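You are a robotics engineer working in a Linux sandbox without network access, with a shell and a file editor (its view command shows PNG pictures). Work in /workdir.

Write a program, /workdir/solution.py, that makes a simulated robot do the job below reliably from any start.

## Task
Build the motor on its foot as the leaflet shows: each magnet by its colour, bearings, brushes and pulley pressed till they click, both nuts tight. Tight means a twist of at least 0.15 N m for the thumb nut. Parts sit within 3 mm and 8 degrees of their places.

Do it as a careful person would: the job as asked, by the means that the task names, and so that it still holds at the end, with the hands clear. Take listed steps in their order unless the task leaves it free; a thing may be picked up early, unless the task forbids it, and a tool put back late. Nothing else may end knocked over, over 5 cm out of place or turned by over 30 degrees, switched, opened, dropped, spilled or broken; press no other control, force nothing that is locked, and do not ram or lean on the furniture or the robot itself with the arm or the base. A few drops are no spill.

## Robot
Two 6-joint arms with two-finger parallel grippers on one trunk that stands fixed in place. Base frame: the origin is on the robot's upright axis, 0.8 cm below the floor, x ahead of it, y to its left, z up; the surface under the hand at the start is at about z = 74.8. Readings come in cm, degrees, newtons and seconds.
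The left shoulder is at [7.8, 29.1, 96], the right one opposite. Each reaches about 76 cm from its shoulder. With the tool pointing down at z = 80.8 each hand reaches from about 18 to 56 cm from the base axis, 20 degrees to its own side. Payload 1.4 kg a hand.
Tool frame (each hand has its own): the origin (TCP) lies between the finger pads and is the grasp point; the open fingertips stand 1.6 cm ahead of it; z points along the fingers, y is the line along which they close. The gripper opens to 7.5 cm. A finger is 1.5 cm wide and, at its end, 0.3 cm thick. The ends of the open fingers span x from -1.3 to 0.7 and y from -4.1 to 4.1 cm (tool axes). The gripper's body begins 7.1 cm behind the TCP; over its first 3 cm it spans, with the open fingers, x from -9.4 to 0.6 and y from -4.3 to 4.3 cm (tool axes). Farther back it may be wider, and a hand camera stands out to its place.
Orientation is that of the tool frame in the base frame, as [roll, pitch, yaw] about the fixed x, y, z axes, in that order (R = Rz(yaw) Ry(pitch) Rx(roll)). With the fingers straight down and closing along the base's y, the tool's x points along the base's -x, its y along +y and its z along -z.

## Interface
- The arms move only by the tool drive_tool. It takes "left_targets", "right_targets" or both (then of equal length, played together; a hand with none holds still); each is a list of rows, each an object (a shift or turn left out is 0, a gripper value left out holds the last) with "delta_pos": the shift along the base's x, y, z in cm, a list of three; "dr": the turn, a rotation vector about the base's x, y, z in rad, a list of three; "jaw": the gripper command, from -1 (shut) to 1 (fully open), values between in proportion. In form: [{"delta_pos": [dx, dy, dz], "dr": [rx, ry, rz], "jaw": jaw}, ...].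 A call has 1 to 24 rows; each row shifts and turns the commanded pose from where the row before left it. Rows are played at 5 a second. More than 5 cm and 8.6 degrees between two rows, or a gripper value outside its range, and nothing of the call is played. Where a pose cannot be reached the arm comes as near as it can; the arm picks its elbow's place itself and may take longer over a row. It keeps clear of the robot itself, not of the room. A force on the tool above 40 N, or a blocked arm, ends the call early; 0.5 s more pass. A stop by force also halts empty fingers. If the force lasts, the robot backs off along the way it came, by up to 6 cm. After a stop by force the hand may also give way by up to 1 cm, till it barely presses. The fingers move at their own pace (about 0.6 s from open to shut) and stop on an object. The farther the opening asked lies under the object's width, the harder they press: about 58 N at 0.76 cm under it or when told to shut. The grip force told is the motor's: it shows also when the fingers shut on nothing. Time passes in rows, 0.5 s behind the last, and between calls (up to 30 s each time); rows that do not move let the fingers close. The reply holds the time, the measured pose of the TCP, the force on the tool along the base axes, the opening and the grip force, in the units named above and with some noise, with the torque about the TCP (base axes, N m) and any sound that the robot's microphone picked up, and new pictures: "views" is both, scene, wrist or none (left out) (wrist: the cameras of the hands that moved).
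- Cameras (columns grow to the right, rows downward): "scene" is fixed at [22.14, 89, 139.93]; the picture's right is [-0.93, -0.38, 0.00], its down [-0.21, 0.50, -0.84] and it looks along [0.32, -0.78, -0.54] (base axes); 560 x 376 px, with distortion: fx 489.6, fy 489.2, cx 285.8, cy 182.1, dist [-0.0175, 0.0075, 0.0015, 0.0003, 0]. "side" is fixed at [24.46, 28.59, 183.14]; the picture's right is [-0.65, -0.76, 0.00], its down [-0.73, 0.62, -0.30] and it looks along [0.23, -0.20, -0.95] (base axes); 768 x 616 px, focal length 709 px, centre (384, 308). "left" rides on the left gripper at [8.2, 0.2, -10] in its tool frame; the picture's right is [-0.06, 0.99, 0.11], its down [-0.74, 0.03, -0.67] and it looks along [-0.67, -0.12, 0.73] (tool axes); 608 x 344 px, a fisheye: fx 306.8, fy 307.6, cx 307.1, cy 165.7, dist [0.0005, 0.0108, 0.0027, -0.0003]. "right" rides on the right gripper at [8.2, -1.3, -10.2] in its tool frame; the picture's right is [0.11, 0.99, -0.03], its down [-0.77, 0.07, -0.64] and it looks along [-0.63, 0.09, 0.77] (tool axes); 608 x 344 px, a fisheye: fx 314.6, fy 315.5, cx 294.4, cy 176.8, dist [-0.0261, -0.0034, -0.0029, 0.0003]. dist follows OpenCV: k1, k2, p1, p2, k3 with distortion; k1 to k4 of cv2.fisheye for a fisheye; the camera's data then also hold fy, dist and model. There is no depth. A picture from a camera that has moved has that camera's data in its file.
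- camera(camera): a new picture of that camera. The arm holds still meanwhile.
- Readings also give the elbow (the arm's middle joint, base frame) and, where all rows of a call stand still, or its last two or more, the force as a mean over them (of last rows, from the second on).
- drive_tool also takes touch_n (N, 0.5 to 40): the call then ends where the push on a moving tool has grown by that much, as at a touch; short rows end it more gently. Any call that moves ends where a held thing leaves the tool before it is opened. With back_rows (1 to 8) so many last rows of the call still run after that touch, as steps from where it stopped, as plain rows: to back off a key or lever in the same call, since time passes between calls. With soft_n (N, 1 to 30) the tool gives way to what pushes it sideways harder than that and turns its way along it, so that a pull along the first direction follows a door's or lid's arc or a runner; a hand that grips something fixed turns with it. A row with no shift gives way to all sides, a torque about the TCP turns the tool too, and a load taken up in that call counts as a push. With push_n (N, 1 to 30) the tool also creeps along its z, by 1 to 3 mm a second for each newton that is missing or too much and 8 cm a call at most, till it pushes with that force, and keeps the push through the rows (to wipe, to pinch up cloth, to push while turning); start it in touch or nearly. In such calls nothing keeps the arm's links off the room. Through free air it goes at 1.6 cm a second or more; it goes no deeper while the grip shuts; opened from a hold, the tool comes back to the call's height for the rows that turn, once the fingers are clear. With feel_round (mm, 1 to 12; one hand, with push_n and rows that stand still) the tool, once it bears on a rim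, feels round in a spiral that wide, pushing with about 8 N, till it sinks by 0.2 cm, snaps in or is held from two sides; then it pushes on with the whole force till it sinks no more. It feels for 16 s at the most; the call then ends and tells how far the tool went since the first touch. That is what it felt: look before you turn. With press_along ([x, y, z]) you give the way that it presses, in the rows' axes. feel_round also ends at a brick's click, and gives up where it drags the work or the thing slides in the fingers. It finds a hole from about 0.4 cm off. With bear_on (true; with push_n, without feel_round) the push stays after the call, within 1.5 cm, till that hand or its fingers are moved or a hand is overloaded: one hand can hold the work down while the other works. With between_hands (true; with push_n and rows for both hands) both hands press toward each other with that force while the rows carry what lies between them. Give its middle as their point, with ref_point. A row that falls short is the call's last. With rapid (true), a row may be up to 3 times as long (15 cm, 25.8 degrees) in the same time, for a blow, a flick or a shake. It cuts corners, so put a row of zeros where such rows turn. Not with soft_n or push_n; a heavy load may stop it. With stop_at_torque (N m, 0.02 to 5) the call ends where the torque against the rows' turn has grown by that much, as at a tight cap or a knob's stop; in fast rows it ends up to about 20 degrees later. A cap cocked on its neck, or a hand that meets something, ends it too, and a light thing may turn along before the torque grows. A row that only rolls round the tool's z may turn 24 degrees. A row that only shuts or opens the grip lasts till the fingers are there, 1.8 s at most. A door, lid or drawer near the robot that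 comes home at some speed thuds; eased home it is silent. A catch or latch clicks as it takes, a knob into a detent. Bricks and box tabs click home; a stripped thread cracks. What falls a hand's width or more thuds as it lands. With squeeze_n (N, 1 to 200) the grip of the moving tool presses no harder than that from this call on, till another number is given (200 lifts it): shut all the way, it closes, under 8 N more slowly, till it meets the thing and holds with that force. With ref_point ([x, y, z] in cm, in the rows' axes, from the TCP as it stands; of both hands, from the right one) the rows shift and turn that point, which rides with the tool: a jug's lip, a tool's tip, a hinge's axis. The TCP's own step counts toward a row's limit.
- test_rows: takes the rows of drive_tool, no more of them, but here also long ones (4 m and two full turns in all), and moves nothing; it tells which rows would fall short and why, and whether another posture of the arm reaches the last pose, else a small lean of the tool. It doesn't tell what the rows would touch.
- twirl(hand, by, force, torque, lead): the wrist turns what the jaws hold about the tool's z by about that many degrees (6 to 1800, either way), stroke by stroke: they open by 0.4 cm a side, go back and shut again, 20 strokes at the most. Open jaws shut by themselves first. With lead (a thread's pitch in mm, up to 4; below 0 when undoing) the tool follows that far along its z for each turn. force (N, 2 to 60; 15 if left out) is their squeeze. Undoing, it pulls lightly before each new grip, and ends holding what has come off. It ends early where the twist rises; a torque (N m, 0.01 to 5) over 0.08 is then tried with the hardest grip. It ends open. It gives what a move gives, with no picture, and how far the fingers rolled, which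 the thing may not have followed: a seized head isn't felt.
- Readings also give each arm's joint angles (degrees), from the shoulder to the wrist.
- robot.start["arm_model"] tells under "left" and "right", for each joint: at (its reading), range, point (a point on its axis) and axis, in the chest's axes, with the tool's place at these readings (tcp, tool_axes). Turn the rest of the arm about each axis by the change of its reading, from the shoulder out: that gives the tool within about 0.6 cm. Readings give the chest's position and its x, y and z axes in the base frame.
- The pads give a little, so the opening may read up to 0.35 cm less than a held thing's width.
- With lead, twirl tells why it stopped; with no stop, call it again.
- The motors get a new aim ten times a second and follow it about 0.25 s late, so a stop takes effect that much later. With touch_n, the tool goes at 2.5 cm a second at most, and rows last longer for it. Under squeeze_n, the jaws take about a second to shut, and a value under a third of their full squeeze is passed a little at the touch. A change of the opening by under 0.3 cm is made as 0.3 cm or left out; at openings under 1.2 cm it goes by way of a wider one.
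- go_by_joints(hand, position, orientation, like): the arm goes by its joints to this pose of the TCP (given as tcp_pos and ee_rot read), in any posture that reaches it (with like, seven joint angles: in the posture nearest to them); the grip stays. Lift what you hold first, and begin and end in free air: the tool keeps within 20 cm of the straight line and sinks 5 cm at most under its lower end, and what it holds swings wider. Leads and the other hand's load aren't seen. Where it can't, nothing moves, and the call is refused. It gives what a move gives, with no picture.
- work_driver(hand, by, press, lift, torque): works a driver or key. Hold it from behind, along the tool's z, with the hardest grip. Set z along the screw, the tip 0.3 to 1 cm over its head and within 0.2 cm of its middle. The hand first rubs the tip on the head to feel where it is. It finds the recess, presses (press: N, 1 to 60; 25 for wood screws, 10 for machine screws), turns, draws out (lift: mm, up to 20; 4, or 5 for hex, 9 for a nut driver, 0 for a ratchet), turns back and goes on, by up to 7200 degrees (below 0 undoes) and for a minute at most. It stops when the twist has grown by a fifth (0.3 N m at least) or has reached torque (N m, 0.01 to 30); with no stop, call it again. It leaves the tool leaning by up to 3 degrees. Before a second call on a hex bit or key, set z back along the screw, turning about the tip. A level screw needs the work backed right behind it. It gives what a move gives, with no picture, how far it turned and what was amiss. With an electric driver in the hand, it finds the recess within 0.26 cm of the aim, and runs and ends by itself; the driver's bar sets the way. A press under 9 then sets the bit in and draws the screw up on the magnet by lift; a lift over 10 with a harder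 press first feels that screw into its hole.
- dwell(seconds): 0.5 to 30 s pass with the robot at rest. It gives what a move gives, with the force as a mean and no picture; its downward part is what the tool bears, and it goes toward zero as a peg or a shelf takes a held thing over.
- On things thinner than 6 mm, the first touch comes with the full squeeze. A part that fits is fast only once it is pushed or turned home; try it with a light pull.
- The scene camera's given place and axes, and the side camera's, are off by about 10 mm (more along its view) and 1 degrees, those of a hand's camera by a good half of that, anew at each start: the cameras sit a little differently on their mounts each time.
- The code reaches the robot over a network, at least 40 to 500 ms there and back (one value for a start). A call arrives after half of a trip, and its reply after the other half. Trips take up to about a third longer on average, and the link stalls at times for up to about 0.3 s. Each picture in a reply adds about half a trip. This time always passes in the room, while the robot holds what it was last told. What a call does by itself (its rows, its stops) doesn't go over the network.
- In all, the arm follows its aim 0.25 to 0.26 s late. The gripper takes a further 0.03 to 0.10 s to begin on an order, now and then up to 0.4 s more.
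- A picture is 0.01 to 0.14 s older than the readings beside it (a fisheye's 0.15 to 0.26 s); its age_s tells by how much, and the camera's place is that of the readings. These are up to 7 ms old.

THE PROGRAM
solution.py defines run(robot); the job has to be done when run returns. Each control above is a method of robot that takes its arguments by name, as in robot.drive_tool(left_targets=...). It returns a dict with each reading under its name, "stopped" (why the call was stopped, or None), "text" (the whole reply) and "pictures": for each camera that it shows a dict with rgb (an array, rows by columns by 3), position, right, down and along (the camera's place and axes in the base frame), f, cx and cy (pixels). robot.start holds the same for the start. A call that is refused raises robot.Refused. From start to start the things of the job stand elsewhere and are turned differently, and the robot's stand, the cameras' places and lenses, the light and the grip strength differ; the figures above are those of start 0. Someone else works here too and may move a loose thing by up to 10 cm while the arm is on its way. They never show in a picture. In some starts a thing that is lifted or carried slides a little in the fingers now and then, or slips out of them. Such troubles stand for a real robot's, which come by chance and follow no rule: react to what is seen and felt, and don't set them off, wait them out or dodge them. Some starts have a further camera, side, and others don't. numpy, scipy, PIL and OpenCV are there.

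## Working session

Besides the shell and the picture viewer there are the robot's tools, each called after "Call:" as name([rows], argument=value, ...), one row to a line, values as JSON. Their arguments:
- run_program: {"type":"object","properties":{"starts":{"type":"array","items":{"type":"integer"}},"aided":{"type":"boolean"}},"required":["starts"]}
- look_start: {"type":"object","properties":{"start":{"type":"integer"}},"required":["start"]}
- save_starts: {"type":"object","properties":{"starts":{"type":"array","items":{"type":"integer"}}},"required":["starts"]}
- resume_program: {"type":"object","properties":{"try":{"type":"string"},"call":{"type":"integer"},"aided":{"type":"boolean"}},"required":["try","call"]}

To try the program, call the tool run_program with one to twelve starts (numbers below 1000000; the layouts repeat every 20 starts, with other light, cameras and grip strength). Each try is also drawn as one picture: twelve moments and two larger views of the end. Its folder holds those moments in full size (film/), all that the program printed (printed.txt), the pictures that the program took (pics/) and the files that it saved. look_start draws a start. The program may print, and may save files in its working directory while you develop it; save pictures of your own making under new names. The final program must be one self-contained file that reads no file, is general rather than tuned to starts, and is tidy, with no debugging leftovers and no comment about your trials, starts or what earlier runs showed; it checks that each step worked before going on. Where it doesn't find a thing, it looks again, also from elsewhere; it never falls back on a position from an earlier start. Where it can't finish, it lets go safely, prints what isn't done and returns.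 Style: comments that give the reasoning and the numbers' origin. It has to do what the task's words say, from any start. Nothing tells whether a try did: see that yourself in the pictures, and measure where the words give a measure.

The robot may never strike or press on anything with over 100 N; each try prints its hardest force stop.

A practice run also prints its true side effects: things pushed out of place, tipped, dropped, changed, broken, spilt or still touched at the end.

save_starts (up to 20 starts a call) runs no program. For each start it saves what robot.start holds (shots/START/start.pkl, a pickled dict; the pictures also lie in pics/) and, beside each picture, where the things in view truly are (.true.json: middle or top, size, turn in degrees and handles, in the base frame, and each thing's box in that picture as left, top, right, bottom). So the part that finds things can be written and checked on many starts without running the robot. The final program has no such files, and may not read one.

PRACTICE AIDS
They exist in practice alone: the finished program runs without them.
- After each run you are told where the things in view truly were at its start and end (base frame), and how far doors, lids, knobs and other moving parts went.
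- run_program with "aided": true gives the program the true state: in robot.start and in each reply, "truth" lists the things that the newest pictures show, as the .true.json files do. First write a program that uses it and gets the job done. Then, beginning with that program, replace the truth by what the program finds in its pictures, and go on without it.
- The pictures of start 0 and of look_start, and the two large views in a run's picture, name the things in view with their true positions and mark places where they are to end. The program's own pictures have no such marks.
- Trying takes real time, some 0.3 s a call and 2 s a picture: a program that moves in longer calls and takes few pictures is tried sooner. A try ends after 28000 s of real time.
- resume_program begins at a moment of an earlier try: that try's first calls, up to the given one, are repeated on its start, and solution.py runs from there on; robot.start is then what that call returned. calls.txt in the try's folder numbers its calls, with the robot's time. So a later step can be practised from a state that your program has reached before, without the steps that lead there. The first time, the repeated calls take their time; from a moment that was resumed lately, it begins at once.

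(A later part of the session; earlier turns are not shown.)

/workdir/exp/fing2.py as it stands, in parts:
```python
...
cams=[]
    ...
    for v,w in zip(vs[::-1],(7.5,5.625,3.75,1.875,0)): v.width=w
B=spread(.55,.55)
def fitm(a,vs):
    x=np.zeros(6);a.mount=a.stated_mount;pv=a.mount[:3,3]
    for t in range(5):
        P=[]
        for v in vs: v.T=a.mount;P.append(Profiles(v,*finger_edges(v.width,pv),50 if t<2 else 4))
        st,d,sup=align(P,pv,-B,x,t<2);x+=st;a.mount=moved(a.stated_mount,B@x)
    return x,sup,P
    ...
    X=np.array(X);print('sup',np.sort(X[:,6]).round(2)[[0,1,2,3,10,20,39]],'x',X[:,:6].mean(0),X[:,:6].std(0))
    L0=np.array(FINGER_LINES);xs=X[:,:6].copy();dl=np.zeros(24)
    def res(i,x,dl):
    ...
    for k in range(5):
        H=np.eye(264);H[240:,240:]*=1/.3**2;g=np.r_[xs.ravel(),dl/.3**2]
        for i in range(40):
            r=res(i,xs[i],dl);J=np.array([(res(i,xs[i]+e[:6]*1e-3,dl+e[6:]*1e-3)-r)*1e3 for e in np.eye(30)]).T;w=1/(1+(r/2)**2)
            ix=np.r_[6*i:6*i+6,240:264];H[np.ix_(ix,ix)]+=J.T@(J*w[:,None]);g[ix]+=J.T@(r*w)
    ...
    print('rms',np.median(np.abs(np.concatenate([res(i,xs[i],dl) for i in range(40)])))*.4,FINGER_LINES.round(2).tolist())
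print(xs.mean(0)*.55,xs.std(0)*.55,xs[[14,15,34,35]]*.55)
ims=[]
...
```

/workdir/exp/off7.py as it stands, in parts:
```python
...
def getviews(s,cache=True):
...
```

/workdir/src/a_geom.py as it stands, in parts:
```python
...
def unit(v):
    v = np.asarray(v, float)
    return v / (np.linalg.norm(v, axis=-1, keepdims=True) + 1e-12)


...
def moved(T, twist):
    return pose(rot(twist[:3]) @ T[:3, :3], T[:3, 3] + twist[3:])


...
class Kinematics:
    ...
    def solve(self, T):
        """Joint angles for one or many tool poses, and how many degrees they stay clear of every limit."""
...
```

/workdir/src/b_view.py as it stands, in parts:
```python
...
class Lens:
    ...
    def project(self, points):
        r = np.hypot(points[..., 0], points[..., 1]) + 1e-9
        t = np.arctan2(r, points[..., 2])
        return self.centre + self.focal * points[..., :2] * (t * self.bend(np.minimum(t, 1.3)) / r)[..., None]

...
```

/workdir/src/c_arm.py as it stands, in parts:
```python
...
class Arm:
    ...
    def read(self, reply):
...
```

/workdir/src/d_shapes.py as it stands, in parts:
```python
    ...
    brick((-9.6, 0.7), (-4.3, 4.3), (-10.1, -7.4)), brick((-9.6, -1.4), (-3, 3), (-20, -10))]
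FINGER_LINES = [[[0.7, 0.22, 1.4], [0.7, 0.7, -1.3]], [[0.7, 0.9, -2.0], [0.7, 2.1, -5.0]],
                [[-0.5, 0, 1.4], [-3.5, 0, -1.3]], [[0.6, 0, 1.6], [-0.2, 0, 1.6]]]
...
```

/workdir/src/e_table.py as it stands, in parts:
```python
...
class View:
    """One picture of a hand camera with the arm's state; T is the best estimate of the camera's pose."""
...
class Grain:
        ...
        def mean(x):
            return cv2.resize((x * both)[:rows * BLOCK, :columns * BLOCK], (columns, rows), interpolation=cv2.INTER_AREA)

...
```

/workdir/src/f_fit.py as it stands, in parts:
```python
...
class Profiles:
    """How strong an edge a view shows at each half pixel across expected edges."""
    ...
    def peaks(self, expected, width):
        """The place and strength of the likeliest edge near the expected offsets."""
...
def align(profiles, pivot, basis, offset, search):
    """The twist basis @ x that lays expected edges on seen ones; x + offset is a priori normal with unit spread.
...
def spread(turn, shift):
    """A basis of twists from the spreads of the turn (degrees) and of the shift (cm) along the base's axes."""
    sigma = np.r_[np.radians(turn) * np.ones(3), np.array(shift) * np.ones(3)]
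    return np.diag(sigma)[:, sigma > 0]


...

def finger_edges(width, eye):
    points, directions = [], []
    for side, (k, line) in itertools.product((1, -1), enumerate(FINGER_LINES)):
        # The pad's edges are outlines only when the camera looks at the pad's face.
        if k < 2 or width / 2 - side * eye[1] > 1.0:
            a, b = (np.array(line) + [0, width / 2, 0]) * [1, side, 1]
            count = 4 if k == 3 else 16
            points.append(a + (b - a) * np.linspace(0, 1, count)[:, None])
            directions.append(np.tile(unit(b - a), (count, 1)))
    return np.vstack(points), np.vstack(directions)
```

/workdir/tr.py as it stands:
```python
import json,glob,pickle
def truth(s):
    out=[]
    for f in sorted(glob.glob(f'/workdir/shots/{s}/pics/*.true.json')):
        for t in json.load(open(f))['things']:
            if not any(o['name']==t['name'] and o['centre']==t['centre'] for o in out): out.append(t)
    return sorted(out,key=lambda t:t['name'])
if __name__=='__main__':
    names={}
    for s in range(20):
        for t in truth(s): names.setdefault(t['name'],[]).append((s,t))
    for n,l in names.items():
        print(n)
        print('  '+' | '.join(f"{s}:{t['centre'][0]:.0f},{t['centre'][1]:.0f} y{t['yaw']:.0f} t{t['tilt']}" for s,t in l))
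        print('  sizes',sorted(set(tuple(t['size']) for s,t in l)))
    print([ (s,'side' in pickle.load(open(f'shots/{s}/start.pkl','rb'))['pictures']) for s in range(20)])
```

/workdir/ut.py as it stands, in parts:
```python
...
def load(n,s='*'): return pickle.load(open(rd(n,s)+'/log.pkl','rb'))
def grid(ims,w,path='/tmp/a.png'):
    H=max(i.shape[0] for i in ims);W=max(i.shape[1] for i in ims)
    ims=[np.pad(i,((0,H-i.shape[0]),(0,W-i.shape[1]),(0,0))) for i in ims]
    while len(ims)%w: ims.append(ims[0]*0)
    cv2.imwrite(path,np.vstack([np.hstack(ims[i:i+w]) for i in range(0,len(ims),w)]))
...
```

View /workdir/start0/pics/000_side.png

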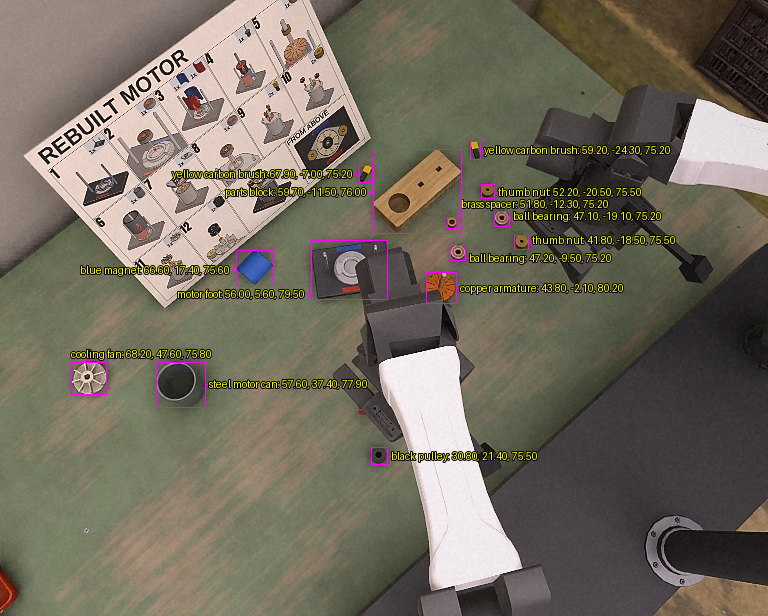

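```bash
cd /workdir && python tr.py && python - <<'E'
from tr import truth
for t in truth(0)[:3]: print(t)
E
ls runs; ls runs/007_start17; cat runs/007_start17/printed.txt | head -20
```

```text
ball bearing
  0:47,-10 y-47 t0 | 0:47,-19 y-102 t0 | 1:38,-13 y-141 t0 | 1:49,-33 y49 t0 | 2:44,-21 y-28 t0 | 2:31,-30 y3 t0 | 3:48,1 y-177 t0 | 3:39,1 y139 t0 | 4:35,1 y-107 t0 | 4:48,-10 y-115 t0 | 5:48,-12 y-97 t0 | 5:50,-18 y143 t0 | 6:39,4 y58 t0 | 6:27,-0 y63 t0 | 7:30,-7 y132 t0 | 7:37,-22 y-65 t0 | 8:52,-20 y-180 t0 | 8:32,-15 y-75 t0 | 9:48,-17 y92 t0 | 9:42,-23 y51 t0 | 10:38,11 y112 t0 | 10:55,6 y-177 t0 | 11:49,-11 y-155 t0 | 11:46,-20 y-93 t0 | 12:54,-17 y156 t0 | 12:48,-22 y-19 t0 | 13:40,13 y-13 t0 | 13:43,-11 y59 t0 | 14:38,-2 y-152 t0 | 14:51,-25 y7 t0 | 15:50,-22 y-82 t0 | 15:42,-24 y-18 t0 | 16:49,-25 y157 t0 | 16:35,-28 y-65 t0 | 17:42,-4 y-38 t0 | 17:37,14 y-118 t0 | 18:44,9 y158 t0 | 18:44,22 y112 t0 | 19:47,-18 y-5 t0 | 19:34,-28 y-33 t0
  sizes [(2.2, 2.2, 0.7), (2.3, 2.3, 0.8), (2.4, 2.4, 0.8), (2.5, 2.5, 0.8), (2.6, 2.6, 0.9)]
black pulley
  0:31,21 y-92 t0 | 1:51,10 y-120 t0 | 2:44,34 y142 t0 | 3:40,35 y-28 t0 | 4:39,13 y160 t0 | 5:55,-35 y-80 t0 | 6:30,45 y160 t0 | 7:43,31 y118 t0 | 8:41,4 y54 t0 | 9:51,19 y-134 t0 | 10:62,58 y4 t0 | 11:29,24 y-80 t0 | 12:40,-12 y-104 t0 | 13:41,26 y-95 t0 | 14:41,-21 y-24 t0 | 15:56,36 y164 t0 | 16:67,37 y11 t0 | 17:45,27 y-70 t0 | 18:46,41 y-4 t0 | 19:45,8 y44 t0
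  sizes [(2.2, 2.2, 1.3), (2.3, 2.3, 1.3), (2.3, 2.3, 1.4), (2.4, 2.4, 1.4), (2.5, 2.5, 1.4), (2.5, 2.5, 1.5), (2.6, 2.6, 1.5)]
blue magnet
  0:67,17 y10 t90 | 1:42,-41 y-70 t90 | 2:46,19 y-139 t90 | 3:48,35 y89 t90 | 4:43,33 y100 t90 | 5:58,38 y65 t90 | 6:60,31 y-129 t90 | 7:44,-28 y-110 t90 | 8:59,24 y37 t90 | 9:67,6 y111 t90 | 10:53,33 y81 t90 | 11:42,30 y42 t90 | 12:68,30 y62 t90 | 13:39,57 y9 t90 | 14:58,24 y162 t90 | 15:38,28 y-17 t90 | 16:54,5 y-103 t90 | 17:56,24 y-67 t90 | 18:43,48 y96 t90 | 19:65,18 y102 t90
  sizes [(4.1, 1.4, 4.1), (4.2, 1.5, 4.3), (4.3, 1.5, 4.3), (4.3, 1.5, 4.4), (4.4, 1.5, 4.4), (4.4, 1.5, 4.5), (4.5, 1.5, 4.5), (4.5, 1.6, 4.5), (4.6, 1.6, 4.6), (4.6, 1.6, 4.7), (4.7, 1.6, 4.7)]
brass spacer
  0:52,-12 y-32 t0 | 1:36,-39 y-147 t0 | 2:62,39 y-130 t0 | 3:30,-10 y-18 t0 | 4:32,-14 y146 t0 | 5:46,-7 y-150 t0 | 6:54,30 y173 t0 | 7:62,-32 y116 t0 | 8:53,9 y-103 t0 | 9:49,-2 y154 t0 | 10:64,25 y-23 t0 | 11:43,3 y43 t0 | 12:33,23 y-59 t0 | 13:38,-6 y127 t0 | 14:64,-8 y-136 t0 | 15:41,-12 y-159 t0 | 16:51,-45 y85 t0 | 17:36,-23 y169 t0 | 18:49,-1 y-6 t0 | 19:49,-34 y119 t0
  sizes [(1.5, 1.5, 0.7), (1.5, 1.5, 0.8), (1.6, 1.6, 0.8), (1.7, 1.7, 0.8), (1.7, 1.7, 0.9)]
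cooling fan
  0:68,48 y114 t0 | 1:60,25 y-93 t0 | 2:57,-36 y17 t0 | 3:29,21 y28 t0 | 4:36,40 y-42 t0 | 5:40,-5 y163 t0 | 6:34,36 y-73 t0 | 7:42,18 y3 t0 | 8:52,-40 y-138 t0 | 9:31,15 y-74 t0 | 10:33,26 y23 t0 | 11:36,-8 y-71 t0 | 12:51,2 y53 t0 | 13:35,50 y-88 t0 | 14:60,16 y109 t0 | 15:38,36 y-82 t0 | 16:61,12 y58 t0 | 17:53,34 y-161 t0 | 18:45,68 y19 t0 | 19:38,-35 y138 t0
  sizes [(4.7, 4.7, 1.8), (4.7, 4.7, 1.9), (4.8, 4.8, 1.9), (4.9, 4.9, 2.0), (5.0, 5.0, 2.0), (5.1, 5.1, 2.0), (5.2, 5.2, 2.1), (5.3, 5.3, 2.1)]
copper armature
  0:44,-2 y1 t0 | 1:38,-29 y-38 t0 | 2:40,-13 y43 t0 | 3:34,7 y-161 t0 | 4:49,3 y-55 t0 | 5:64,2 y172 t0 | 6:67,5 y155 t0 | 7:42,-9 y-23 t0 | 8:45,-15 y80 t0 | 9:37,-7 y141 t0 | 10:42,-7 y178 t0 | 11:35,-2 y-85 t0 | 12:48,-7 y-7 t0 | 13:51,-26 y-125 t0 | 14:29,-2 y-129 t0 | 15:61,20 y-14 t0 | 16:37,-4 y94 t0 | 17:38,5 y121 t0 | 18:38,4 y159 t0 | 19:53,-47 y-30 t0
  sizes [(4.4, 4.4, 10.1), (4.4, 4.4, 10.2), (4.5, 4.5, 10.5), (4.6, 4.6, 10.8), (4.7, 4.7, 10.8), (4.7, 4.7, 10.9), (4.7, 4.7, 11.0), (4.8, 4.8, 11.1), (4.8, 4.8, 11.2), (4.9, 4.9, 11.4), (5.0, 5.0, 11.5), (5.0, 5.0, 11.6)]
end shield
  0:34,7 y-11 t0 | 1:64,7 y-54 t0 | 2:37,13 y-119 t0 | 3:59,40 y115 t0 | 4:62,27 y-114 t0 | 5:36,10 y-24 t0 | 6:54,45 y-133 t0 | 7:51,36 y-89 t0 | 8:45,15 y-83 t0 | 9:58,12 y100 t0 | 10:31,38 y120 t0 | 11:45,56 y138 t0 | 12:43,24 y-167 t0 | 13:50,37 y-66 t0 | 14:33,12 y106 t0 | 15:35,-7 y73 t0 | 16:68,8 y92 t0 | 17:67,45 y-1 t0 | 18:37,17 y-102 t0 | 19:55,16 y-55 t0
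  sizes [(8.9, 5.4, 1.2), (9.0, 5.4, 1.2), (9.3, 5.6, 1.3), (9.5, 5.7, 1.3), (9.5, 5.8, 1.3), (9.6, 5.8, 1.3), (9.7, 5.8, 1.3), (9.7, 5.9, 1.3), (9.8, 5.9, 1.3), (9.9, 6.0, 1.3), (10.0, 6.1, 1.4), (10.1, 6.1, 1.4), (10.2, 6.2, 1.4), (10.3, 6.2, 1.4)]
motor foot
  0:56,6 y-121 t0 | 1:55,-9 y-102 t0 | 2:54,-6 y-179 t0 | 3:56,14 y25 t0 | 4:52,16 y-85 t0 | 5:58,-8 y-93 t0 | 6:51,13 y-122 t0 | 7:55,4 y-88 t0 | 8:57,-6 y-126 t0 | 9:58,-3 y-100 t0 | 10:50,16 y-154 t0 | 11:49,16 y-1 t0 | 12:62,12 y-15 t0 | 13:58,15 y-10 t0 | 14:58,1 y-43 t0 | 15:54,0 y-56 t0 | 16:52,-8 y105 t0 | 17:53,5 y95 t0 | 18:53,26 y16 t0 | 19:57,-7 y-121 t0
  sizes [(11.5, 7.8, 8.9), (11.6, 7.9, 8.9), (12.0, 8.1, 9.2), (12.2, 8.3, 9.4), (12.3, 8.3, 9.5), (12.4, 8.4, 9.5), (12.4, 8.4, 9.6), (12.5, 8.4, 9.6), (12.5, 8.5, 9.6), (12.6, 8.5, 9.7), (12.7, 8.6, 9.7), (12.7, 8.6, 9.8), (12.8, 8.6, 9.8), (13.0, 8.8, 10.0), (13.1, 8.9, 10.0), (13.2, 8.9, 10.1), (13.2, 9.0, 10.2)]
parts block
  0:60,-12 y-87 t0 | 1:61,-28 y-100 t0 | 4:59,-7 y-71 t0 | 5:54,-23 y-138 t0 | 6:58,-8 y84 t180 | 7:58,-19 y-95 t0 | 9:64,-20 y-86 t0 | 12:64,-12 y-77 t0 | 14:51,-13 y-96 t0 | 15:59,-17 y-84 t0 | 16:58,-24 y-64 t0 | 18:55,11 y-76 t0 | 19:55,-30 y-92 t0
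  sizes [(14.0, 5.6, 2.2), (14.1, 5.6, 2.3), (14.8, 5.9, 2.4), (14.9, 6.0, 2.4), (15.1, 6.0, 2.4), (15.2, 6.1, 2.4), (15.4, 6.2, 2.5), (15.7, 6.3, 2.5), (15.8, 6.3, 2.5), (16.0, 6.4, 2.6)]
red magnet
  0:37,18 y-90 t0 | 1:64,-10 y-59 t90 | 2:54,5 y-69 t0 | 3:40,55 y-147 t90 | 4:48,-16 y43 t90 | 5:69,11 y-85 t90 | 6:45,28 y-107 t90 | 7:37,8 y113 t90 | 8:61,36 y126 t90 | 9:47,7 y-148 t90 | 10:43,64 y-34 t90 | 11:36,18 y-124 t90 | 12:57,1 y-17 t90 | 13:61,30 y-31 t90 | 14:49,20 y-32 t90 | 15:44,22 y-49 t90 | 16:40,8 y-176 t90 | 17:65,22 y176 t90 | 18:54,-15 y76 t90 | 19:39,37 y10 t90
  sizes [(4.1, 1.4, 4.1), (4.2, 1.5, 4.3), (4.3, 1.5, 4.3), (4.3, 1.5, 4.4), (4.4, 1.5, 4.4), (4.4, 1.5, 4.5), (4.5, 1.5, 4.5), (4.5, 1.6, 4.5), (4.6, 1.6, 4.6), (4.6, 1.6, 4.7), (4.7, 1.6, 4.7)]
steel motor can
  0:58,37 y-99 t0 | 1:43,-5 y-51 t0 | 2:50,30 y-7 t0 | 3:54,27 y11 t0 | 4:58,38 y117 t0 | 5:51,19 y160 t0 | 6:65,15 y98 t0 | 7:66,27 y66 t0 | 8:41,32 y-108 t0 | 9:62,24 y-85 t0 | 10:52,40 y51 t0 | 11:51,37 y-136 t0 | 12:51,37 y-94 t0 | 13:39,37 y-111 t0 | 14:62,40 y32 t0 | 15:34,19 y105 t0 | 16:43,33 y146 t0 | 17:32,20 y155 t0 | 18:35,29 y137 t0 | 19:60,39 y146 t0
  sizes [(5.4, 5.4, 5.8), (5.6, 5.6, 6.0), (5.7, 5.7, 6.1), (5.8, 5.8, 6.1), (5.8, 5.8, 6.2), (5.9, 5.9, 6.3), (6.0, 6.0, 6.4), (6.1, 6.1, 6.5), (6.2, 6.2, 6.6)]
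thumb nut
  0:52,-20 y-167 t0 | 0:42,-18 y65 t0 | 1:34,-35 y80 t0 | 1:39,5 y130 t0 | 2:42,-4 y-98 t0 | 2:63,-40 y180 t0 | 3:42,29 y87 t0 | 3:58,-6 y-80 t0 | 4:35,-6 y67 t0 | 4:45,51 y44 t0 | 5:53,29 y-46 t0 | 5:52,-40 y-62 t0 | 6:54,-25 y58 t0 | 6:57,-30 y-13 t0 | 7:55,19 y-46 t0 | 7:47,-11 y-88 t0 | 8:50,-27 y113 t0 | 8:64,8 y138 t0 | 9:46,-33 y143 t0 | 9:51,-31 y46 t0 | 10:48,-0 y-148 t0 | 10:59,-11 y105 t0 | 11:32,35 y135 t0 | 11:42,-22 y-179 t0 | 12:45,14 y-162 t0 | 12:37,37 y-146 t0 | 13:51,-6 y-105 t0 | 13:62,-18 y-91 t0 | 14:43,31 y-119 t0 | 14:39,-7 y129 t0 | 15:46,-9 y1 t0 | 15:42,-1 y165 t0 | 16:38,-40 y41 t0 | 16:33,-10 y-118 t0 | 17:46,-13 y10 t0 | 17:52,-19 y77 t0 | 18:56,36 y119 t0 | 18:54,-2 y-25 t0 | 19:46,-29 y-95 t0 | 19:75,9 y119 t0
  sizes [(2.0, 2.0, 1.2), (2.1, 2.1, 1.2), (2.1, 2.1, 1.3), (2.2, 2.2, 1.3), (2.3, 2.3, 1.3), (2.3, 2.3, 1.4)]
yellow carbon brush
  0:68,-7 y21 t90 | 0:59,-24 y62 t90 | 1:61,-24 y-130 t90 | 1:60,-33 y80 t0 | 2:61,-24 y129 t0 | 2:64,-27 y-44 t0 | 3:44,6 y41 t90 | 3:71,-3 y109 t0 | 4:63,11 y75 t90 | 4:61,-12 y106 t0 | 5:65,-21 y-56 t90 | 5:69,-26 y73 t90 | 6:66,-11 y-22 t90 | 6:64,-19 y126 t90 | 7:57,-7 y-147 t90 | 7:58,-24 y85 t0 | 8:55,-33 y-138 t90 | 8:67,-35 y140 t90 | 9:57,-23 y-110 t90 | 9:70,-19 y-34 t90 | 10:69,19 y-63 t90 | 10:68,10 y-68 t90 | 11:65,3 y70 t90 | 11:56,-10 y-12 t90 | 12:63,-8 y72 t90 | 12:65,-17 y100 t0 | 13:64,3 y172 t90 | 13:68,-10 y-28 t90 | 14:61,-12 y75 t90 | 14:52,-10 y-119 t90 | 15:59,-12 y-42 t90 | 15:60,-22 y96 t0 | 16:59,-25 y116 t0 | 16:61,-29 y110 t0 | 17:68,-10 y-18 t90 | 17:60,-19 y101 t0 | 18:61,14 y10 t90 | 18:63,11 y-58 t90 | 19:50,-4 y12 t90 | 19:55,-35 y93 t0
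  sizes [(1.1, 0.7, 2.7), (1.1, 0.8, 2.8), (1.2, 0.8, 2.9), (1.2, 0.8, 3.0), (1.3, 0.8, 3.1), (1.3, 0.9, 3.1), (1.3, 0.9, 3.2)]
scrap tray
  2:51,64 y-83 t0
  sizes [(11.1, 8.5, 2.5)]
[(0, True), (1, True), (2, True), (3, True), (4, True), (5, True), (6, True), (7, True), (8, True), (9, True), (10, True), (11, True), (12, True), (13, True), (14, True), (15, True), (16, True), (17, True), (18, True), (19, True)]
{'name': 'ball bearing', 'centre': [47.2, -9.5, 75.2], 'size': [2.4, 2.4, 0.8], 'yaw': -47.0, 'tilt': 0, 'foot_top_z': [74.8, 75.6], 'box': [180, 125, 195, 140]}
{'name': 'ball bearing', 'centre': [47.1, -19.1, 75.2], 'size': [2.4, 2.4, 0.8], 'yaw': -102.0, 'tilt': 0, 'foot_top_z': [74.8, 75.6], 'box': [132, 124, 146, 138]}
{'name': 'black pulley', 'centre': [30.8, 21.4, 75.5], 'size': [2.4, 2.4, 1.4], 'yaw': -92.0, 'tilt': 0, 'foot_top_z': [74.8, 76.2], 'box': [399, 12, 425, 38]}
002_start0
003_start3
004_start0
004_start5
004_start8
005_start0
005_start5
006_start17
006_start3
007_start17
007_start7
calls.txt
err.txt
film
film.png
log.pkl
pics
printed.txt
solution.py
CRASH Refused('row 1 steps farther than a row can; nothing moved')
```

```bash
cd /workdir && export OMP_NUM_THREADS=1 && cat > /tmp/t1.py <<'E'
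exec(open('/workdir/exp/off7.py').read().split("if __name__")[0])
from collections import Counter
for s in (17,7):
    V,tb,arms=getviews(s); print(s,Counter(v.tag for v in V), tb.z)
L=load(3,3)
print(len(L),[ (i,list(o['pictures'])) for i,(n,k,o) in enumerate(L) if o.get('pictures')])
E
python /tmp/t1.py; cat exp/e2.py; cat exp/tmpmask.py
```

```text
17 Counter({'survey': 18, 'finger': 10, 'other': 10, 'posed': 5, 'motor foot': 4, 'copper armature': 4, 'steel motor can': 4, 'red magnet': 4, 'blue magnet': 4, 'black pulley': 4, 'cooling fan': 4, 'end shield': 4}) 72.79589131446482
7 Counter({'survey': 18, 'finger': 10, 'other': 10, 'posed': 5, 'motor foot': 4, 'red magnet': 4, 'cooling fan': 4, 'steel motor can': 4, 'black pulley': 4, 'end shield': 4, 'ball bearing': 4, 'copper armature': 4, 'parts block': 4, 'blue magnet': 4, 'brass spacer': 4}) 76.09423013482049
94 [(0, ['scene', 'right', 'left', 'side']), (3, ['left']), (6, ['left']), (10, ['left']), (13, ['left']), (16, ['left']), (19, ['left']), (22, ['left']), (25, ['left']), (28, ['left']), (31, ['left']), (34, ['left']), (37, ['left']), (41, ['left']), (44, ['left']), (47, ['left']), (50, ['left']), (53, ['left']), (56, ['left']), (59, ['left']), (62, ['left']), (65, ['left']), (68, ['left']), (71, ['left']), (74, ['left']), (77, ['left']), (80, ['left']), (89, ['scene', 'left']), (91, ['scene', 'left']), (92, ['right']), (93, ['scene', 'left'])]
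def main(r):
    L = A(r, "left"); R = A(r, "right")
    th={}
    for t in r.start["truth"]: th.setdefault(t["name"],[]).append(t)
    z0=th["motor foot"][0]["foot_top_z"][0]
    def near(n,xy): return min(th[n],key=lambda t:np.hypot(t["centre"][0]-xy[0],t["centre"][1]-xy[1]))
    plan=[("motor foot",(56,14),1.5,[(-20,45,24,10),(-100,80,22,10),(60,60,22,10)]),
      ("steel motor can",(0,0),4,[(0,45,18,7),(-90,80,17,7)]),
      ("end shield",(0,0),0.5,[(20,50,20,4),(-70,80,16,3)]),
      ("blue magnet",(0,0),.5,[(0,45,16,2.2),(-90,35,16,2.2),(-90,80,15,2.2)]),
      ("red magnet",(0,0),.5,[(35,45,15,1.8),(-57,30,15,1.8),(120,80,15,1.8)]),
      ("black pulley",(0,0),.5,[(0,30,14,1.8),(-90,80,14,1.8)]),
      ("thumb nut",(42,29),.5,[(0,30,14,1.8),(-90,80,14,1.8)]),
      ("cooling fan",(0,0),1,[(0,35,14,2.3),(-90,80,14,2.3)]),
      ("copper armature",(0,0),5,[(-40,45,23,11.3),(-100,80,20,11.3),(-100,15,20,3)]),
      ("yellow carbon brush",(44,6),.5,[(-90,45,15,1.5),(-120,80,14,1.5)]),
      ("ball bearing",(48,1),.5,[(-80,45,14,1.5),(-120,80,14,1.5)]),
      ]
    for n,xy,h,vs in plan:
        t=near(n,xy); P=[*t["centre"][:2],z0+h]
        for az,el,d,zm in vs:
            for dd in range(0,8):
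                T=viewpose(L,P,az,el,d+dd,z0+zm+.6)
                if T is not None: break
            if T is None: print("none",n,az,el); continue
            o=hop(L,T,z=88,views="wrist"); print(len(r.log)-1,n[:8],end="; ")
    hop(L,pose(DOWN,[35,30,95]))
    hop(R,pose(DOWN,[35,-8,98]))
    T=viewpose(L,[37,-8,104],-90,0,32,88,offs=(0,8)); hop(L,T,views="both")
    R.go(pose(about(UP,90)@DOWN,[40,-12,98])); L.go(T,views="both")
    R.go(R.cmd,jaw=-1,still=4,views="wrist"); L.go(T,views="both")
def hand_mask(arm,w):
    m=np.zeros(arm.lens.shape,np.float32);m[2:-2,2:-2]=1;return m
```

```bash
cd /workdir && export OMP_NUM_THREADS=1 && cat > /tmp/t1.py <<'E'
exec(open('/workdir/exp/off7.py').read().split("if __name__")[0])
g=lambda v:(255*(v.rgb[:,:,::-1]/255.)**.55).astype(np.uint8)
V,tb,arms=getviews(17)
F=[v for v in V if v.tag=='finger']
grid([cv2.resize(g(v)[100:,60:560],None,fx=1.8,fy=1.8,interpolation=cv2.INTER_CUBIC) for v in (F[5],F[7],F[9],F[0],F[2],F[4])],2)
for a in arms: print(a.stated_mount.round(2))
E
python /tmp/t1.py
```

```text
[[ -0.05  -0.83  -0.56   7.89]
 [  1.    -0.06  -0.01   0.82]
 [ -0.02  -0.56   0.83 -10.07]
 [  0.     0.     0.     1.  ]]
[[  0.13  -0.77  -0.63   7.7 ]
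 [  0.99   0.06   0.13  -0.93]
 [ -0.06  -0.64   0.77 -10.18]
 [  0.     0.     0.     1.  ]]
```

View /tmp/a.png

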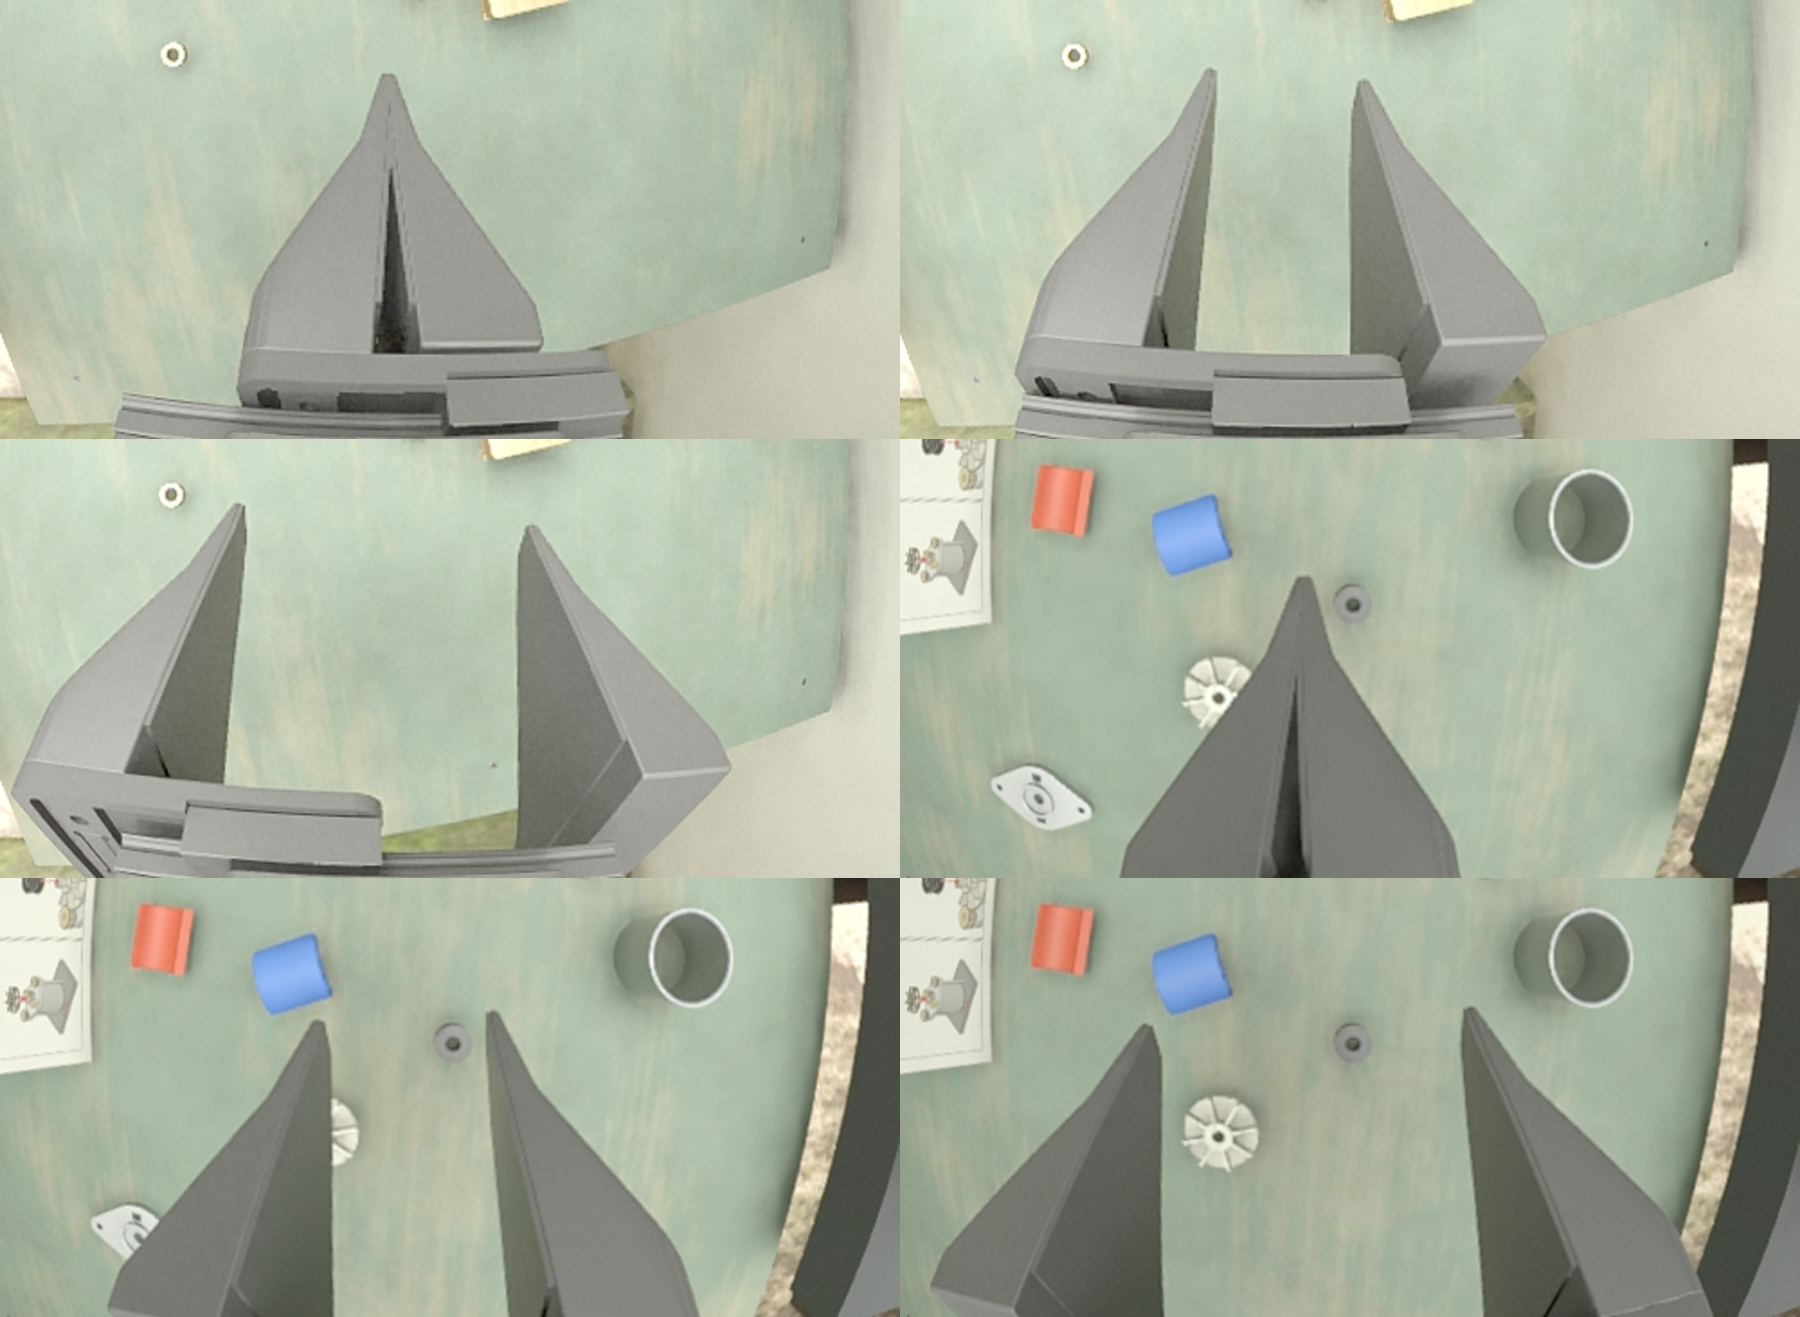

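```bash
cd /workdir && export OMP_NUM_THREADS=1 && python - <<'E'
import re
s=open('src/d_shapes.py').read()
i=s.index('FINGER_LINES =');j=s.index('def hand_mask')
s=s[:i]+'''# Corners of a finger's outline as its own camera sees it: from the pad's back edge over the tip to the root.
FINGER_OUTLINE = np.array([[-3.8, 0.0, -1.7], [-0.3, 0.0, 1.6], [0.7, 0.0, 1.6], [0.7, 0.25, 1.6], [0.7, 0.78, -1.7],
                           [0.7, 2.35, -5.5], [0.7, 2.35, -6.5]])


'''+s[j:]
open('src/d_shapes.py','w').write(s)
s=open('src/f_fit.py').read()
i=s.index('def finger_edges')
s=s[:i]+'''def finger_edges(width, eye):
    points, directions = [], []
    for side, (k, count) in itertools.product((1, -1), enumerate((14, 4, 3, 14, 20, 6))):
        # The pad's edges are outlines only when the camera looks at the pad's face.
        if k >= 2 or width / 2 - side * eye[1] > 1.0 and width > 1.5:
            a, b = (FINGER_OUTLINE[k:k + 2] + [0, width / 2, 0]) * [1, side, 1]
            margin = 0.3 if count < 5 else 0.1
            points.append(a + (b - a) * np.linspace(margin, 1 - margin, count)[:, None])
            directions.append(np.tile(unit(b - a), (count, 1)))
    return np.vstack(points), np.vstack(directions)
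'''
open('src/f_fit.py','w').write(s)
s=open('exp/fing2.py').read()
s=s.replace('FINGER_LINES','FINGER_OUTLINE').replace('np.zeros(24)','(L0-L00).ravel();L0=L00').replace('(4,2,3)','(7,3)').replace('264','261').replace('np.eye(30)','np.eye(27)')
s=s.replace('B=spread(.55,.55)','B=spread(.5,(.45,.45,.6));L00=FINGER_OUTLINE.copy();SG=np.full((7,3),.3);SG[:3,1]=.03;SG[1:4,2]=.02;SG[2:,0]=.06;SG[6,2]=.01;SG[0,0]=.01;SG=SG.ravel()')
s=s.replace('H[240:,240:]*=1/.3**2','H[240:,240:]*=1/SG**2').replace('dl/.3**2','dl/SG**2')
s=s.replace("print(xs.mean(0)*.55,xs.std(0)*.55,xs[[14,15,34,35]]*.55)","K=np.diag(B)*[57,57,57,1,1,1];print(xs.mean(0)*K,xs.std(0)*K,xs[[14,15,34,35]]*K)\nfor i in (14,15,34,35):\n  for sel in ([4],[0,4],[0,2,4]): x,sup,P=fitm(cams[i][0],[cams[i][1][k] for k in sel]);print(i,sel,x*K,sup)")
s=s.replace("for v in vs: v.T=a.mount;P.append","for v in vs: v.T=a.mount;P.append").replace("finger_edges(v.width,pv)","finger_edges(v.width,a.stated_mount[:3,3])")
open('exp/fing2.py','w').write(s)
E
time python exp/fing2.py
```

```text
sup [0.37 0.41 0.41 0.43 0.52 0.55 0.6 ] x [-0.259  3.711 -0.073 -0.822  0.045 -0.233] [0.795 0.958 0.521 0.813 0.864 1.017]
rms 0.15895338204022752 [[-3.8, 0.08, -2.2], [-0.62, -0.02, 1.58], [0.57, 0.01, 1.62], [0.63, 0.26, 1.61], [0.69, 0.72, -1.23], [0.8, 2.32, -5.38], [0.85, 2.29, -6.5]]
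sup [0.49 0.52 0.55 0.6  0.78 0.81 0.87] x [-0.246  0.286 -0.183 -0.217  0.025  0.232] [0.703 0.719 0.694 0.819 0.837 1.019]
rms 0.12980966303998082 [[-3.8, 0.11, -2.2], [-0.63, -0.02, 1.57], [0.56, 0.01, 1.62], [0.63, 0.26, 1.6], [0.67, 0.72, -1.15], [0.82, 2.32, -5.39], [0.85, 2.29, -6.5]]
sup [0.52 0.53 0.55 0.6  0.8  0.82 0.88] x [-0.253  0.184 -0.203 -0.166  0.02   0.203] [0.688 0.721 0.713 0.821 0.829 1.021]
rms 0.13460025396256997 [[-3.8, 0.11, -2.19], [-0.63, -0.01, 1.57], [0.56, 0.01, 1.62], [0.63, 0.26, 1.6], [0.65, 0.73, -1.13], [0.82, 2.32, -5.38], [0.86, 2.28, -6.5]]
[-0.117  0.072 -0.093 -0.068  0.012  0.117] [0.33  0.365 0.369 0.372 0.365 0.614] [[-0.712  0.4   -0.481 -0.049 -0.286 -0.133]
 [-0.358  0.086 -0.947  0.28   0.693 -0.239]
 [ 0.253 -0.043  0.037 -0.438  0.248  1.174]
 [-0.464  0.466 -0.238  0.356  0.06  -0.191]]
14 [4] [-0.644  0.293 -0.435 -0.025 -0.271 -0.117] 0.8429309141600642
14 [0, 4] [-0.668  0.236 -0.418 -0.025 -0.271 -0.083] 0.5722632717497892
14 [0, 2, 4] [-0.714  0.174 -0.438 -0.028 -0.279 -0.066] 0.5003315779248468
15 [4] [-0.263  0.08  -0.813  0.269  0.731 -0.209] 0.7302702596985181
15 [0, 4] [-0.325  0.007 -0.949  0.279  0.692 -0.183] 0.50192875630189
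15 [0, 2, 4] [-0.319  0.093 -0.927  0.276  0.702 -0.221] 0.5311198129654856
34 [4] [ 0.118 -0.113 -0.201 -0.412  0.185  1.175] 0.8554803747428178
34 [0, 4] [ 0.245 -0.208  0.025 -0.409  0.245  1.197] 0.5743113370335735
34 [0, 2, 4] [ 0.247 -0.223  0.05  -0.42   0.25   1.211] 0.4826829520219953
35 [4] [-0.384  0.403 -0.133  0.362  0.093 -0.169] 0.8194764819774494
35 [0, 4] [-0.395  0.327 -0.226  0.363  0.072 -0.13 ] 0.5577111534022385
35 [0, 2, 4] [-0.486  0.434 -0.269  0.36   0.053 -0.178] 0.5958906393114289
real	0m18.814s
user	0m18.327s
sys	0m0.435s
```

View /tmp/a.png

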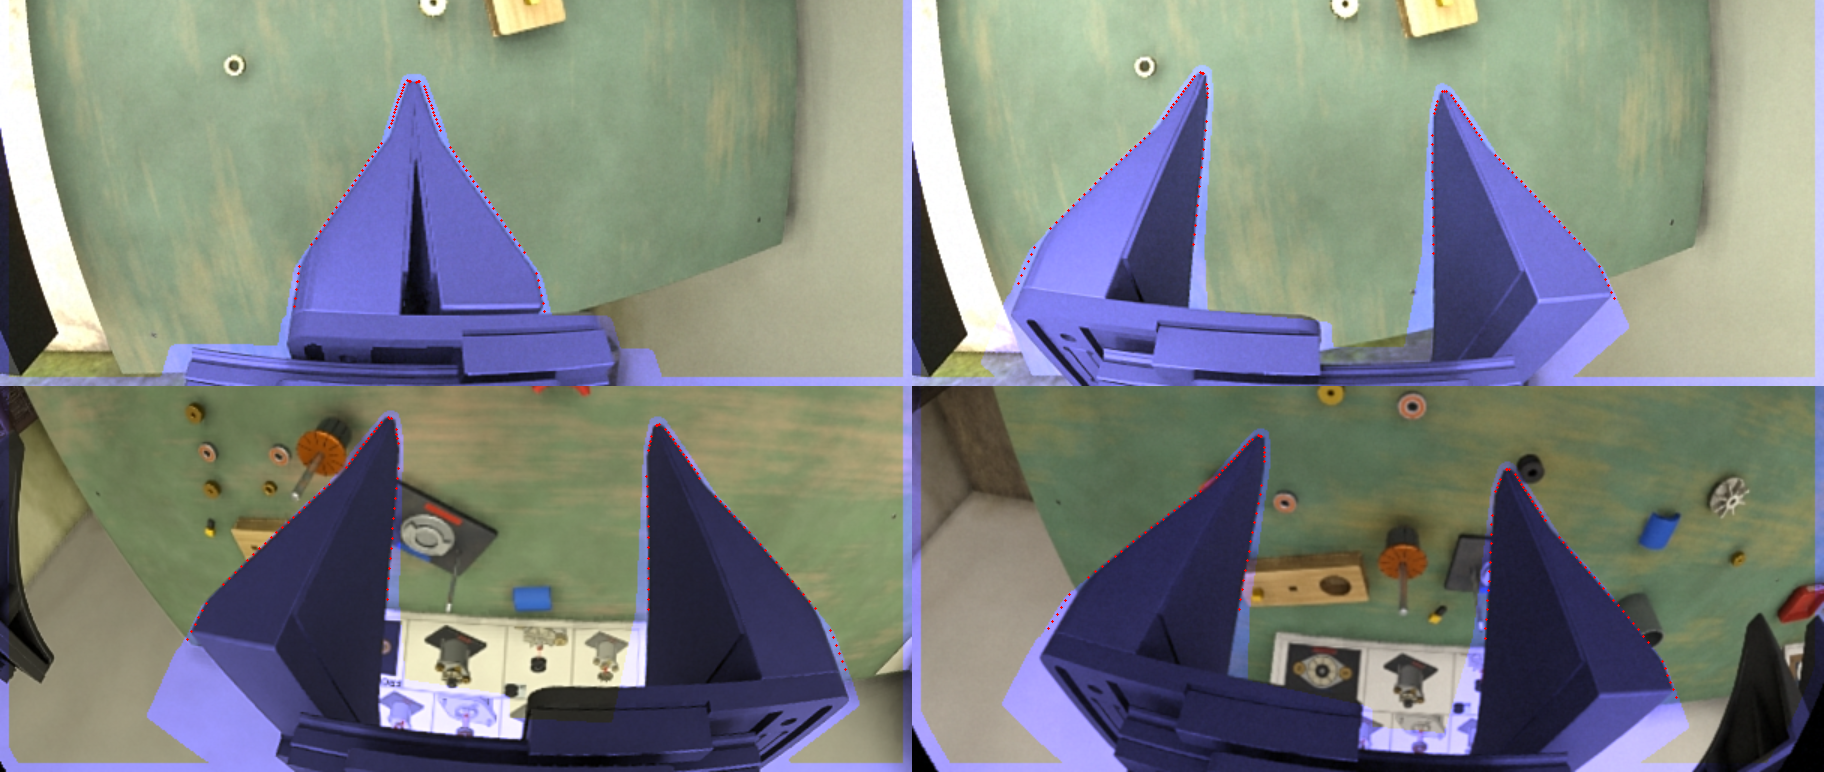

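```bash
cd /workdir && export OMP_NUM_THREADS=1 && cat > exp/fing3.py <<'E'
exec(open('/workdir/exp/off7.py').read().split("if __name__")[0])
cams=[]
for s in range(20):
    if s in (7,17):
        V,tb,arms=getviews(s)
        for a in arms: cams.append((a,[v for v in V if v.tag=='finger' and v.arm is a]));print([v.width for v in cams[-1][1]])
    else:
        class R: start=pickle.load(open(f'/workdir/shots/{s}/start.pkl','rb'))
        for x in('left','right'):
            a=Arm(R,x);a.other=a;cams.append((a,[View(a,R.start['pictures'][x])]))
for a,vs in cams:
    a.mount=a.stated_mount
    for v,k in zip(vs[::-1],range(5)): v.k=k
one=np.array([[-3.8, 0.11, -2.19], [-0.63, -0.01, 1.57], [0.56, 0.01, 1.62], [0.63, 0.26, 1.6], [0.65, 0.73, -1.13], [0.82, 2.32, -5.38], [0.86, 2.28, -6.5]])
P0=np.r_[one.ravel(),one.ravel(),7.5,5.625,3.75,1.875,0]
P=P0.copy()
one[2:,0]=.7;one[:3,1]=0;one[1:4,2]=1.6
P00=np.r_[one.ravel(),one.ravel(),7.5,5.625,3.75,1.875,0]
SG=np.full((7,3),.3);SG[:3,1]=.05;SG[1:4,2]=.02;SG[2:,0]=.15;SG[6,2]=.01;SG[0,0]=.01;SG=np.r_[SG.ravel(),SG.ravel(),.01,.2,.2,.2,.03]
def fe(v,P):
    width=P[42+v.k];eye=v.arm.stated_mount[:3,3];O=P[:42].reshape(2,7,3);w0=P00[42+v.k]
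    points, directions,ids = [], [],[]
    for side, (k, count) in itertools.product((1, -1), enumerate((14, 4, 3, 14, 20, 6))):
        if k >= 2 or w0 / 2 - side * eye[1] > 1.0 and w0 > 1.5:
            a, b = (O[int(side<0),k:k + 2] + [0, width / 2, 0]) * [1, side, 1]
            margin = 0.3 if count < 5 else 0.1
            points.append(a + (b - a) * np.linspace(margin, 1 - margin, count)[:, None])
            directions.append(np.tile(unit(b - a), (count, 1)));ids+=[k+6*(side<0)]*count
    return np.vstack(points), np.vstack(directions),np.array(ids)
B=spread(.4,(.4,.4,.6));N=len(P)
def fitm(a,vs):
    x=np.zeros(6);a.mount=a.stated_mount;pv=a.mount[:3,3]
    for t in range(5):
        Q=[]
        for v in vs: v.T=a.mount;Q.append(Profiles(v,*fe(v,P)[:2],50 if t<2 else 4))
        st,d,sup=align(Q,pv,-B,x,t<2);x+=st;a.mount=moved(a.stated_mount,B@x)
    return x,sup,Q
for it in range(4):
    obs=[];X=[]
    for i,(a,vs) in enumerate(cams):
        x,sup,Q=fitm(a,vs);X.append(np.r_[x,sup])
        for v,p in zip(vs,Q):
            t,w=p.peaks(np.zeros(len(p.uv)),4 if it<2 else 1.2);obs.append((i,v,p.uv+p.normal*t[:,None],p.normal,w*(sup>.3)))
    X=np.array(X);print('sup',np.sort(X[:,6]).round(2)[[0,1,2,3,10,20,39]])
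    xs=X[:,:6].copy()
    def res(i,x,P):
        out=[]
        for k,v,uv,n,w in obs:
            if k==i:
                v.T=moved(v.arm.stated_mount,B@x);out.append(((v.project(fe(v,P)[0])-uv)*n).sum(1)*w/.4)
        return np.concatenate(out)
    for k in range(5):
        H=np.diag(np.r_[np.ones(240),SG**-2]);g=np.r_[xs.ravel(),(P-P00)/SG**2]
        for i in range(40):
            r=res(i,xs[i],P);J=np.array([(res(i,xs[i]+e[:6]*1e-3,P+e[6:]*1e-3)-r)*1e3 for e in np.eye(6+N)]).T;w=1/(1+(r/(6 if k<2 else 2))**2)
            ix=np.r_[6*i:6*i+6,240:240+N];H[np.ix_(ix,ix)]+=J.T@(J*w[:,None]);g[ix]+=J.T@(r*w)
        d=-np.linalg.solve(H,g);xs+=d[:240].reshape(40,6);P=P+d[240:]
    print('rms',np.median(np.abs(np.concatenate([res(i,xs[i],P) for i in range(40)])))*.4)
print(P[:21].reshape(7,3).round(2).tolist(),P[21:42].reshape(7,3).round(2).tolist(),P[42:],sep='\n')
K=np.diag(B)*[57,57,57,1,1,1];print(xs.mean(0)*K,xs.std(0)*K)
for i in (14,15,34,35):
  for sel in ([4],[0,4],[0,2,4]): x,sup,Q=fitm(cams[i][0],[cams[i][1][k] for k in sel]);print(i,sel,x*K,round(sup,2))
E
python exp/fing3.py
```

```text
[0.0, 1.89, 3.81, 5.59, 7.51]
[0.0, 1.89, 3.7, 5.59, 7.51]
[0.0, 1.9, 3.8, 5.6, 7.5]
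[0.0, 1.9, 3.7, 5.6, 7.5]
sup [0.52 0.53 0.54 0.59 0.79 0.82 0.88]
rms 0.15233766715878017
sup [0.66 0.72 0.73 0.74 0.77 0.8  0.86]
rms 0.13716148574282974
sup [0.67 0.73 0.74 0.74 0.78 0.81 0.87]
rms 0.1282065833000838
sup [0.67 0.73 0.74 0.74 0.78 0.81 0.87]
rms 0.12912722520344855
[[-3.8, 0.06, -2.27], [-0.5, -0.1, 1.56], [0.67, -0.06, 1.61], [0.7, 0.19, 1.64], [0.7, 0.68, -1.03], [0.74, 2.39, -5.19], [0.66, 2.28, -6.5]]
[[-3.8, 0.05, -2.32], [-0.51, -0.07, 1.56], [0.65, -0.04, 1.61], [0.72, 0.21, 1.61], [0.69, 0.69, -1.04], [0.72, 2.29, -5.01], [1.12, 1.96, -6.5]]
[ 7.505  5.634  3.827  2.005 -0.078]
[ 0.115  0.028 -0.065 -0.101  0.052  0.325] [0.341 0.346 0.417 0.373 0.357 0.604]
14 [4] [-0.166  0.311 -0.205 -0.071 -0.166  0.088] 0.82
14 [0, 4] [-0.369  0.198 -0.517 -0.044 -0.258  0.101] 0.79
14 [0, 2, 4] [-0.4    0.24  -0.554 -0.062 -0.269  0.106] 0.72
15 [4] [ 0.141  0.019 -0.617  0.241  0.827  0.   ] 0.72
15 [0, 4] [ 0.182 -0.006 -0.575  0.242  0.841  0.01 ] 0.73
15 [0, 2, 4] [ 0.153 -0.125 -0.578  0.286  0.837 -0.007] 0.63
34 [4] [ 0.55  -0.046 -0.031 -0.456  0.263  1.36 ] 0.85
34 [0, 4] [ 0.496 -0.114 -0.12  -0.447  0.239  1.375] 0.83
34 [0, 2, 4] [ 0.5   -0.111 -0.136 -0.458  0.236  1.384] 0.73
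35 [4] [-0.369  0.303 -0.264  0.343  0.078  0.034] 0.8
35 [0, 4] [-0.228  0.273 -0.029  0.349  0.148  0.05 ] 0.79
35 [0, 2, 4] [-0.292  0.214 -0.089  0.372  0.128  0.044] 0.68
```

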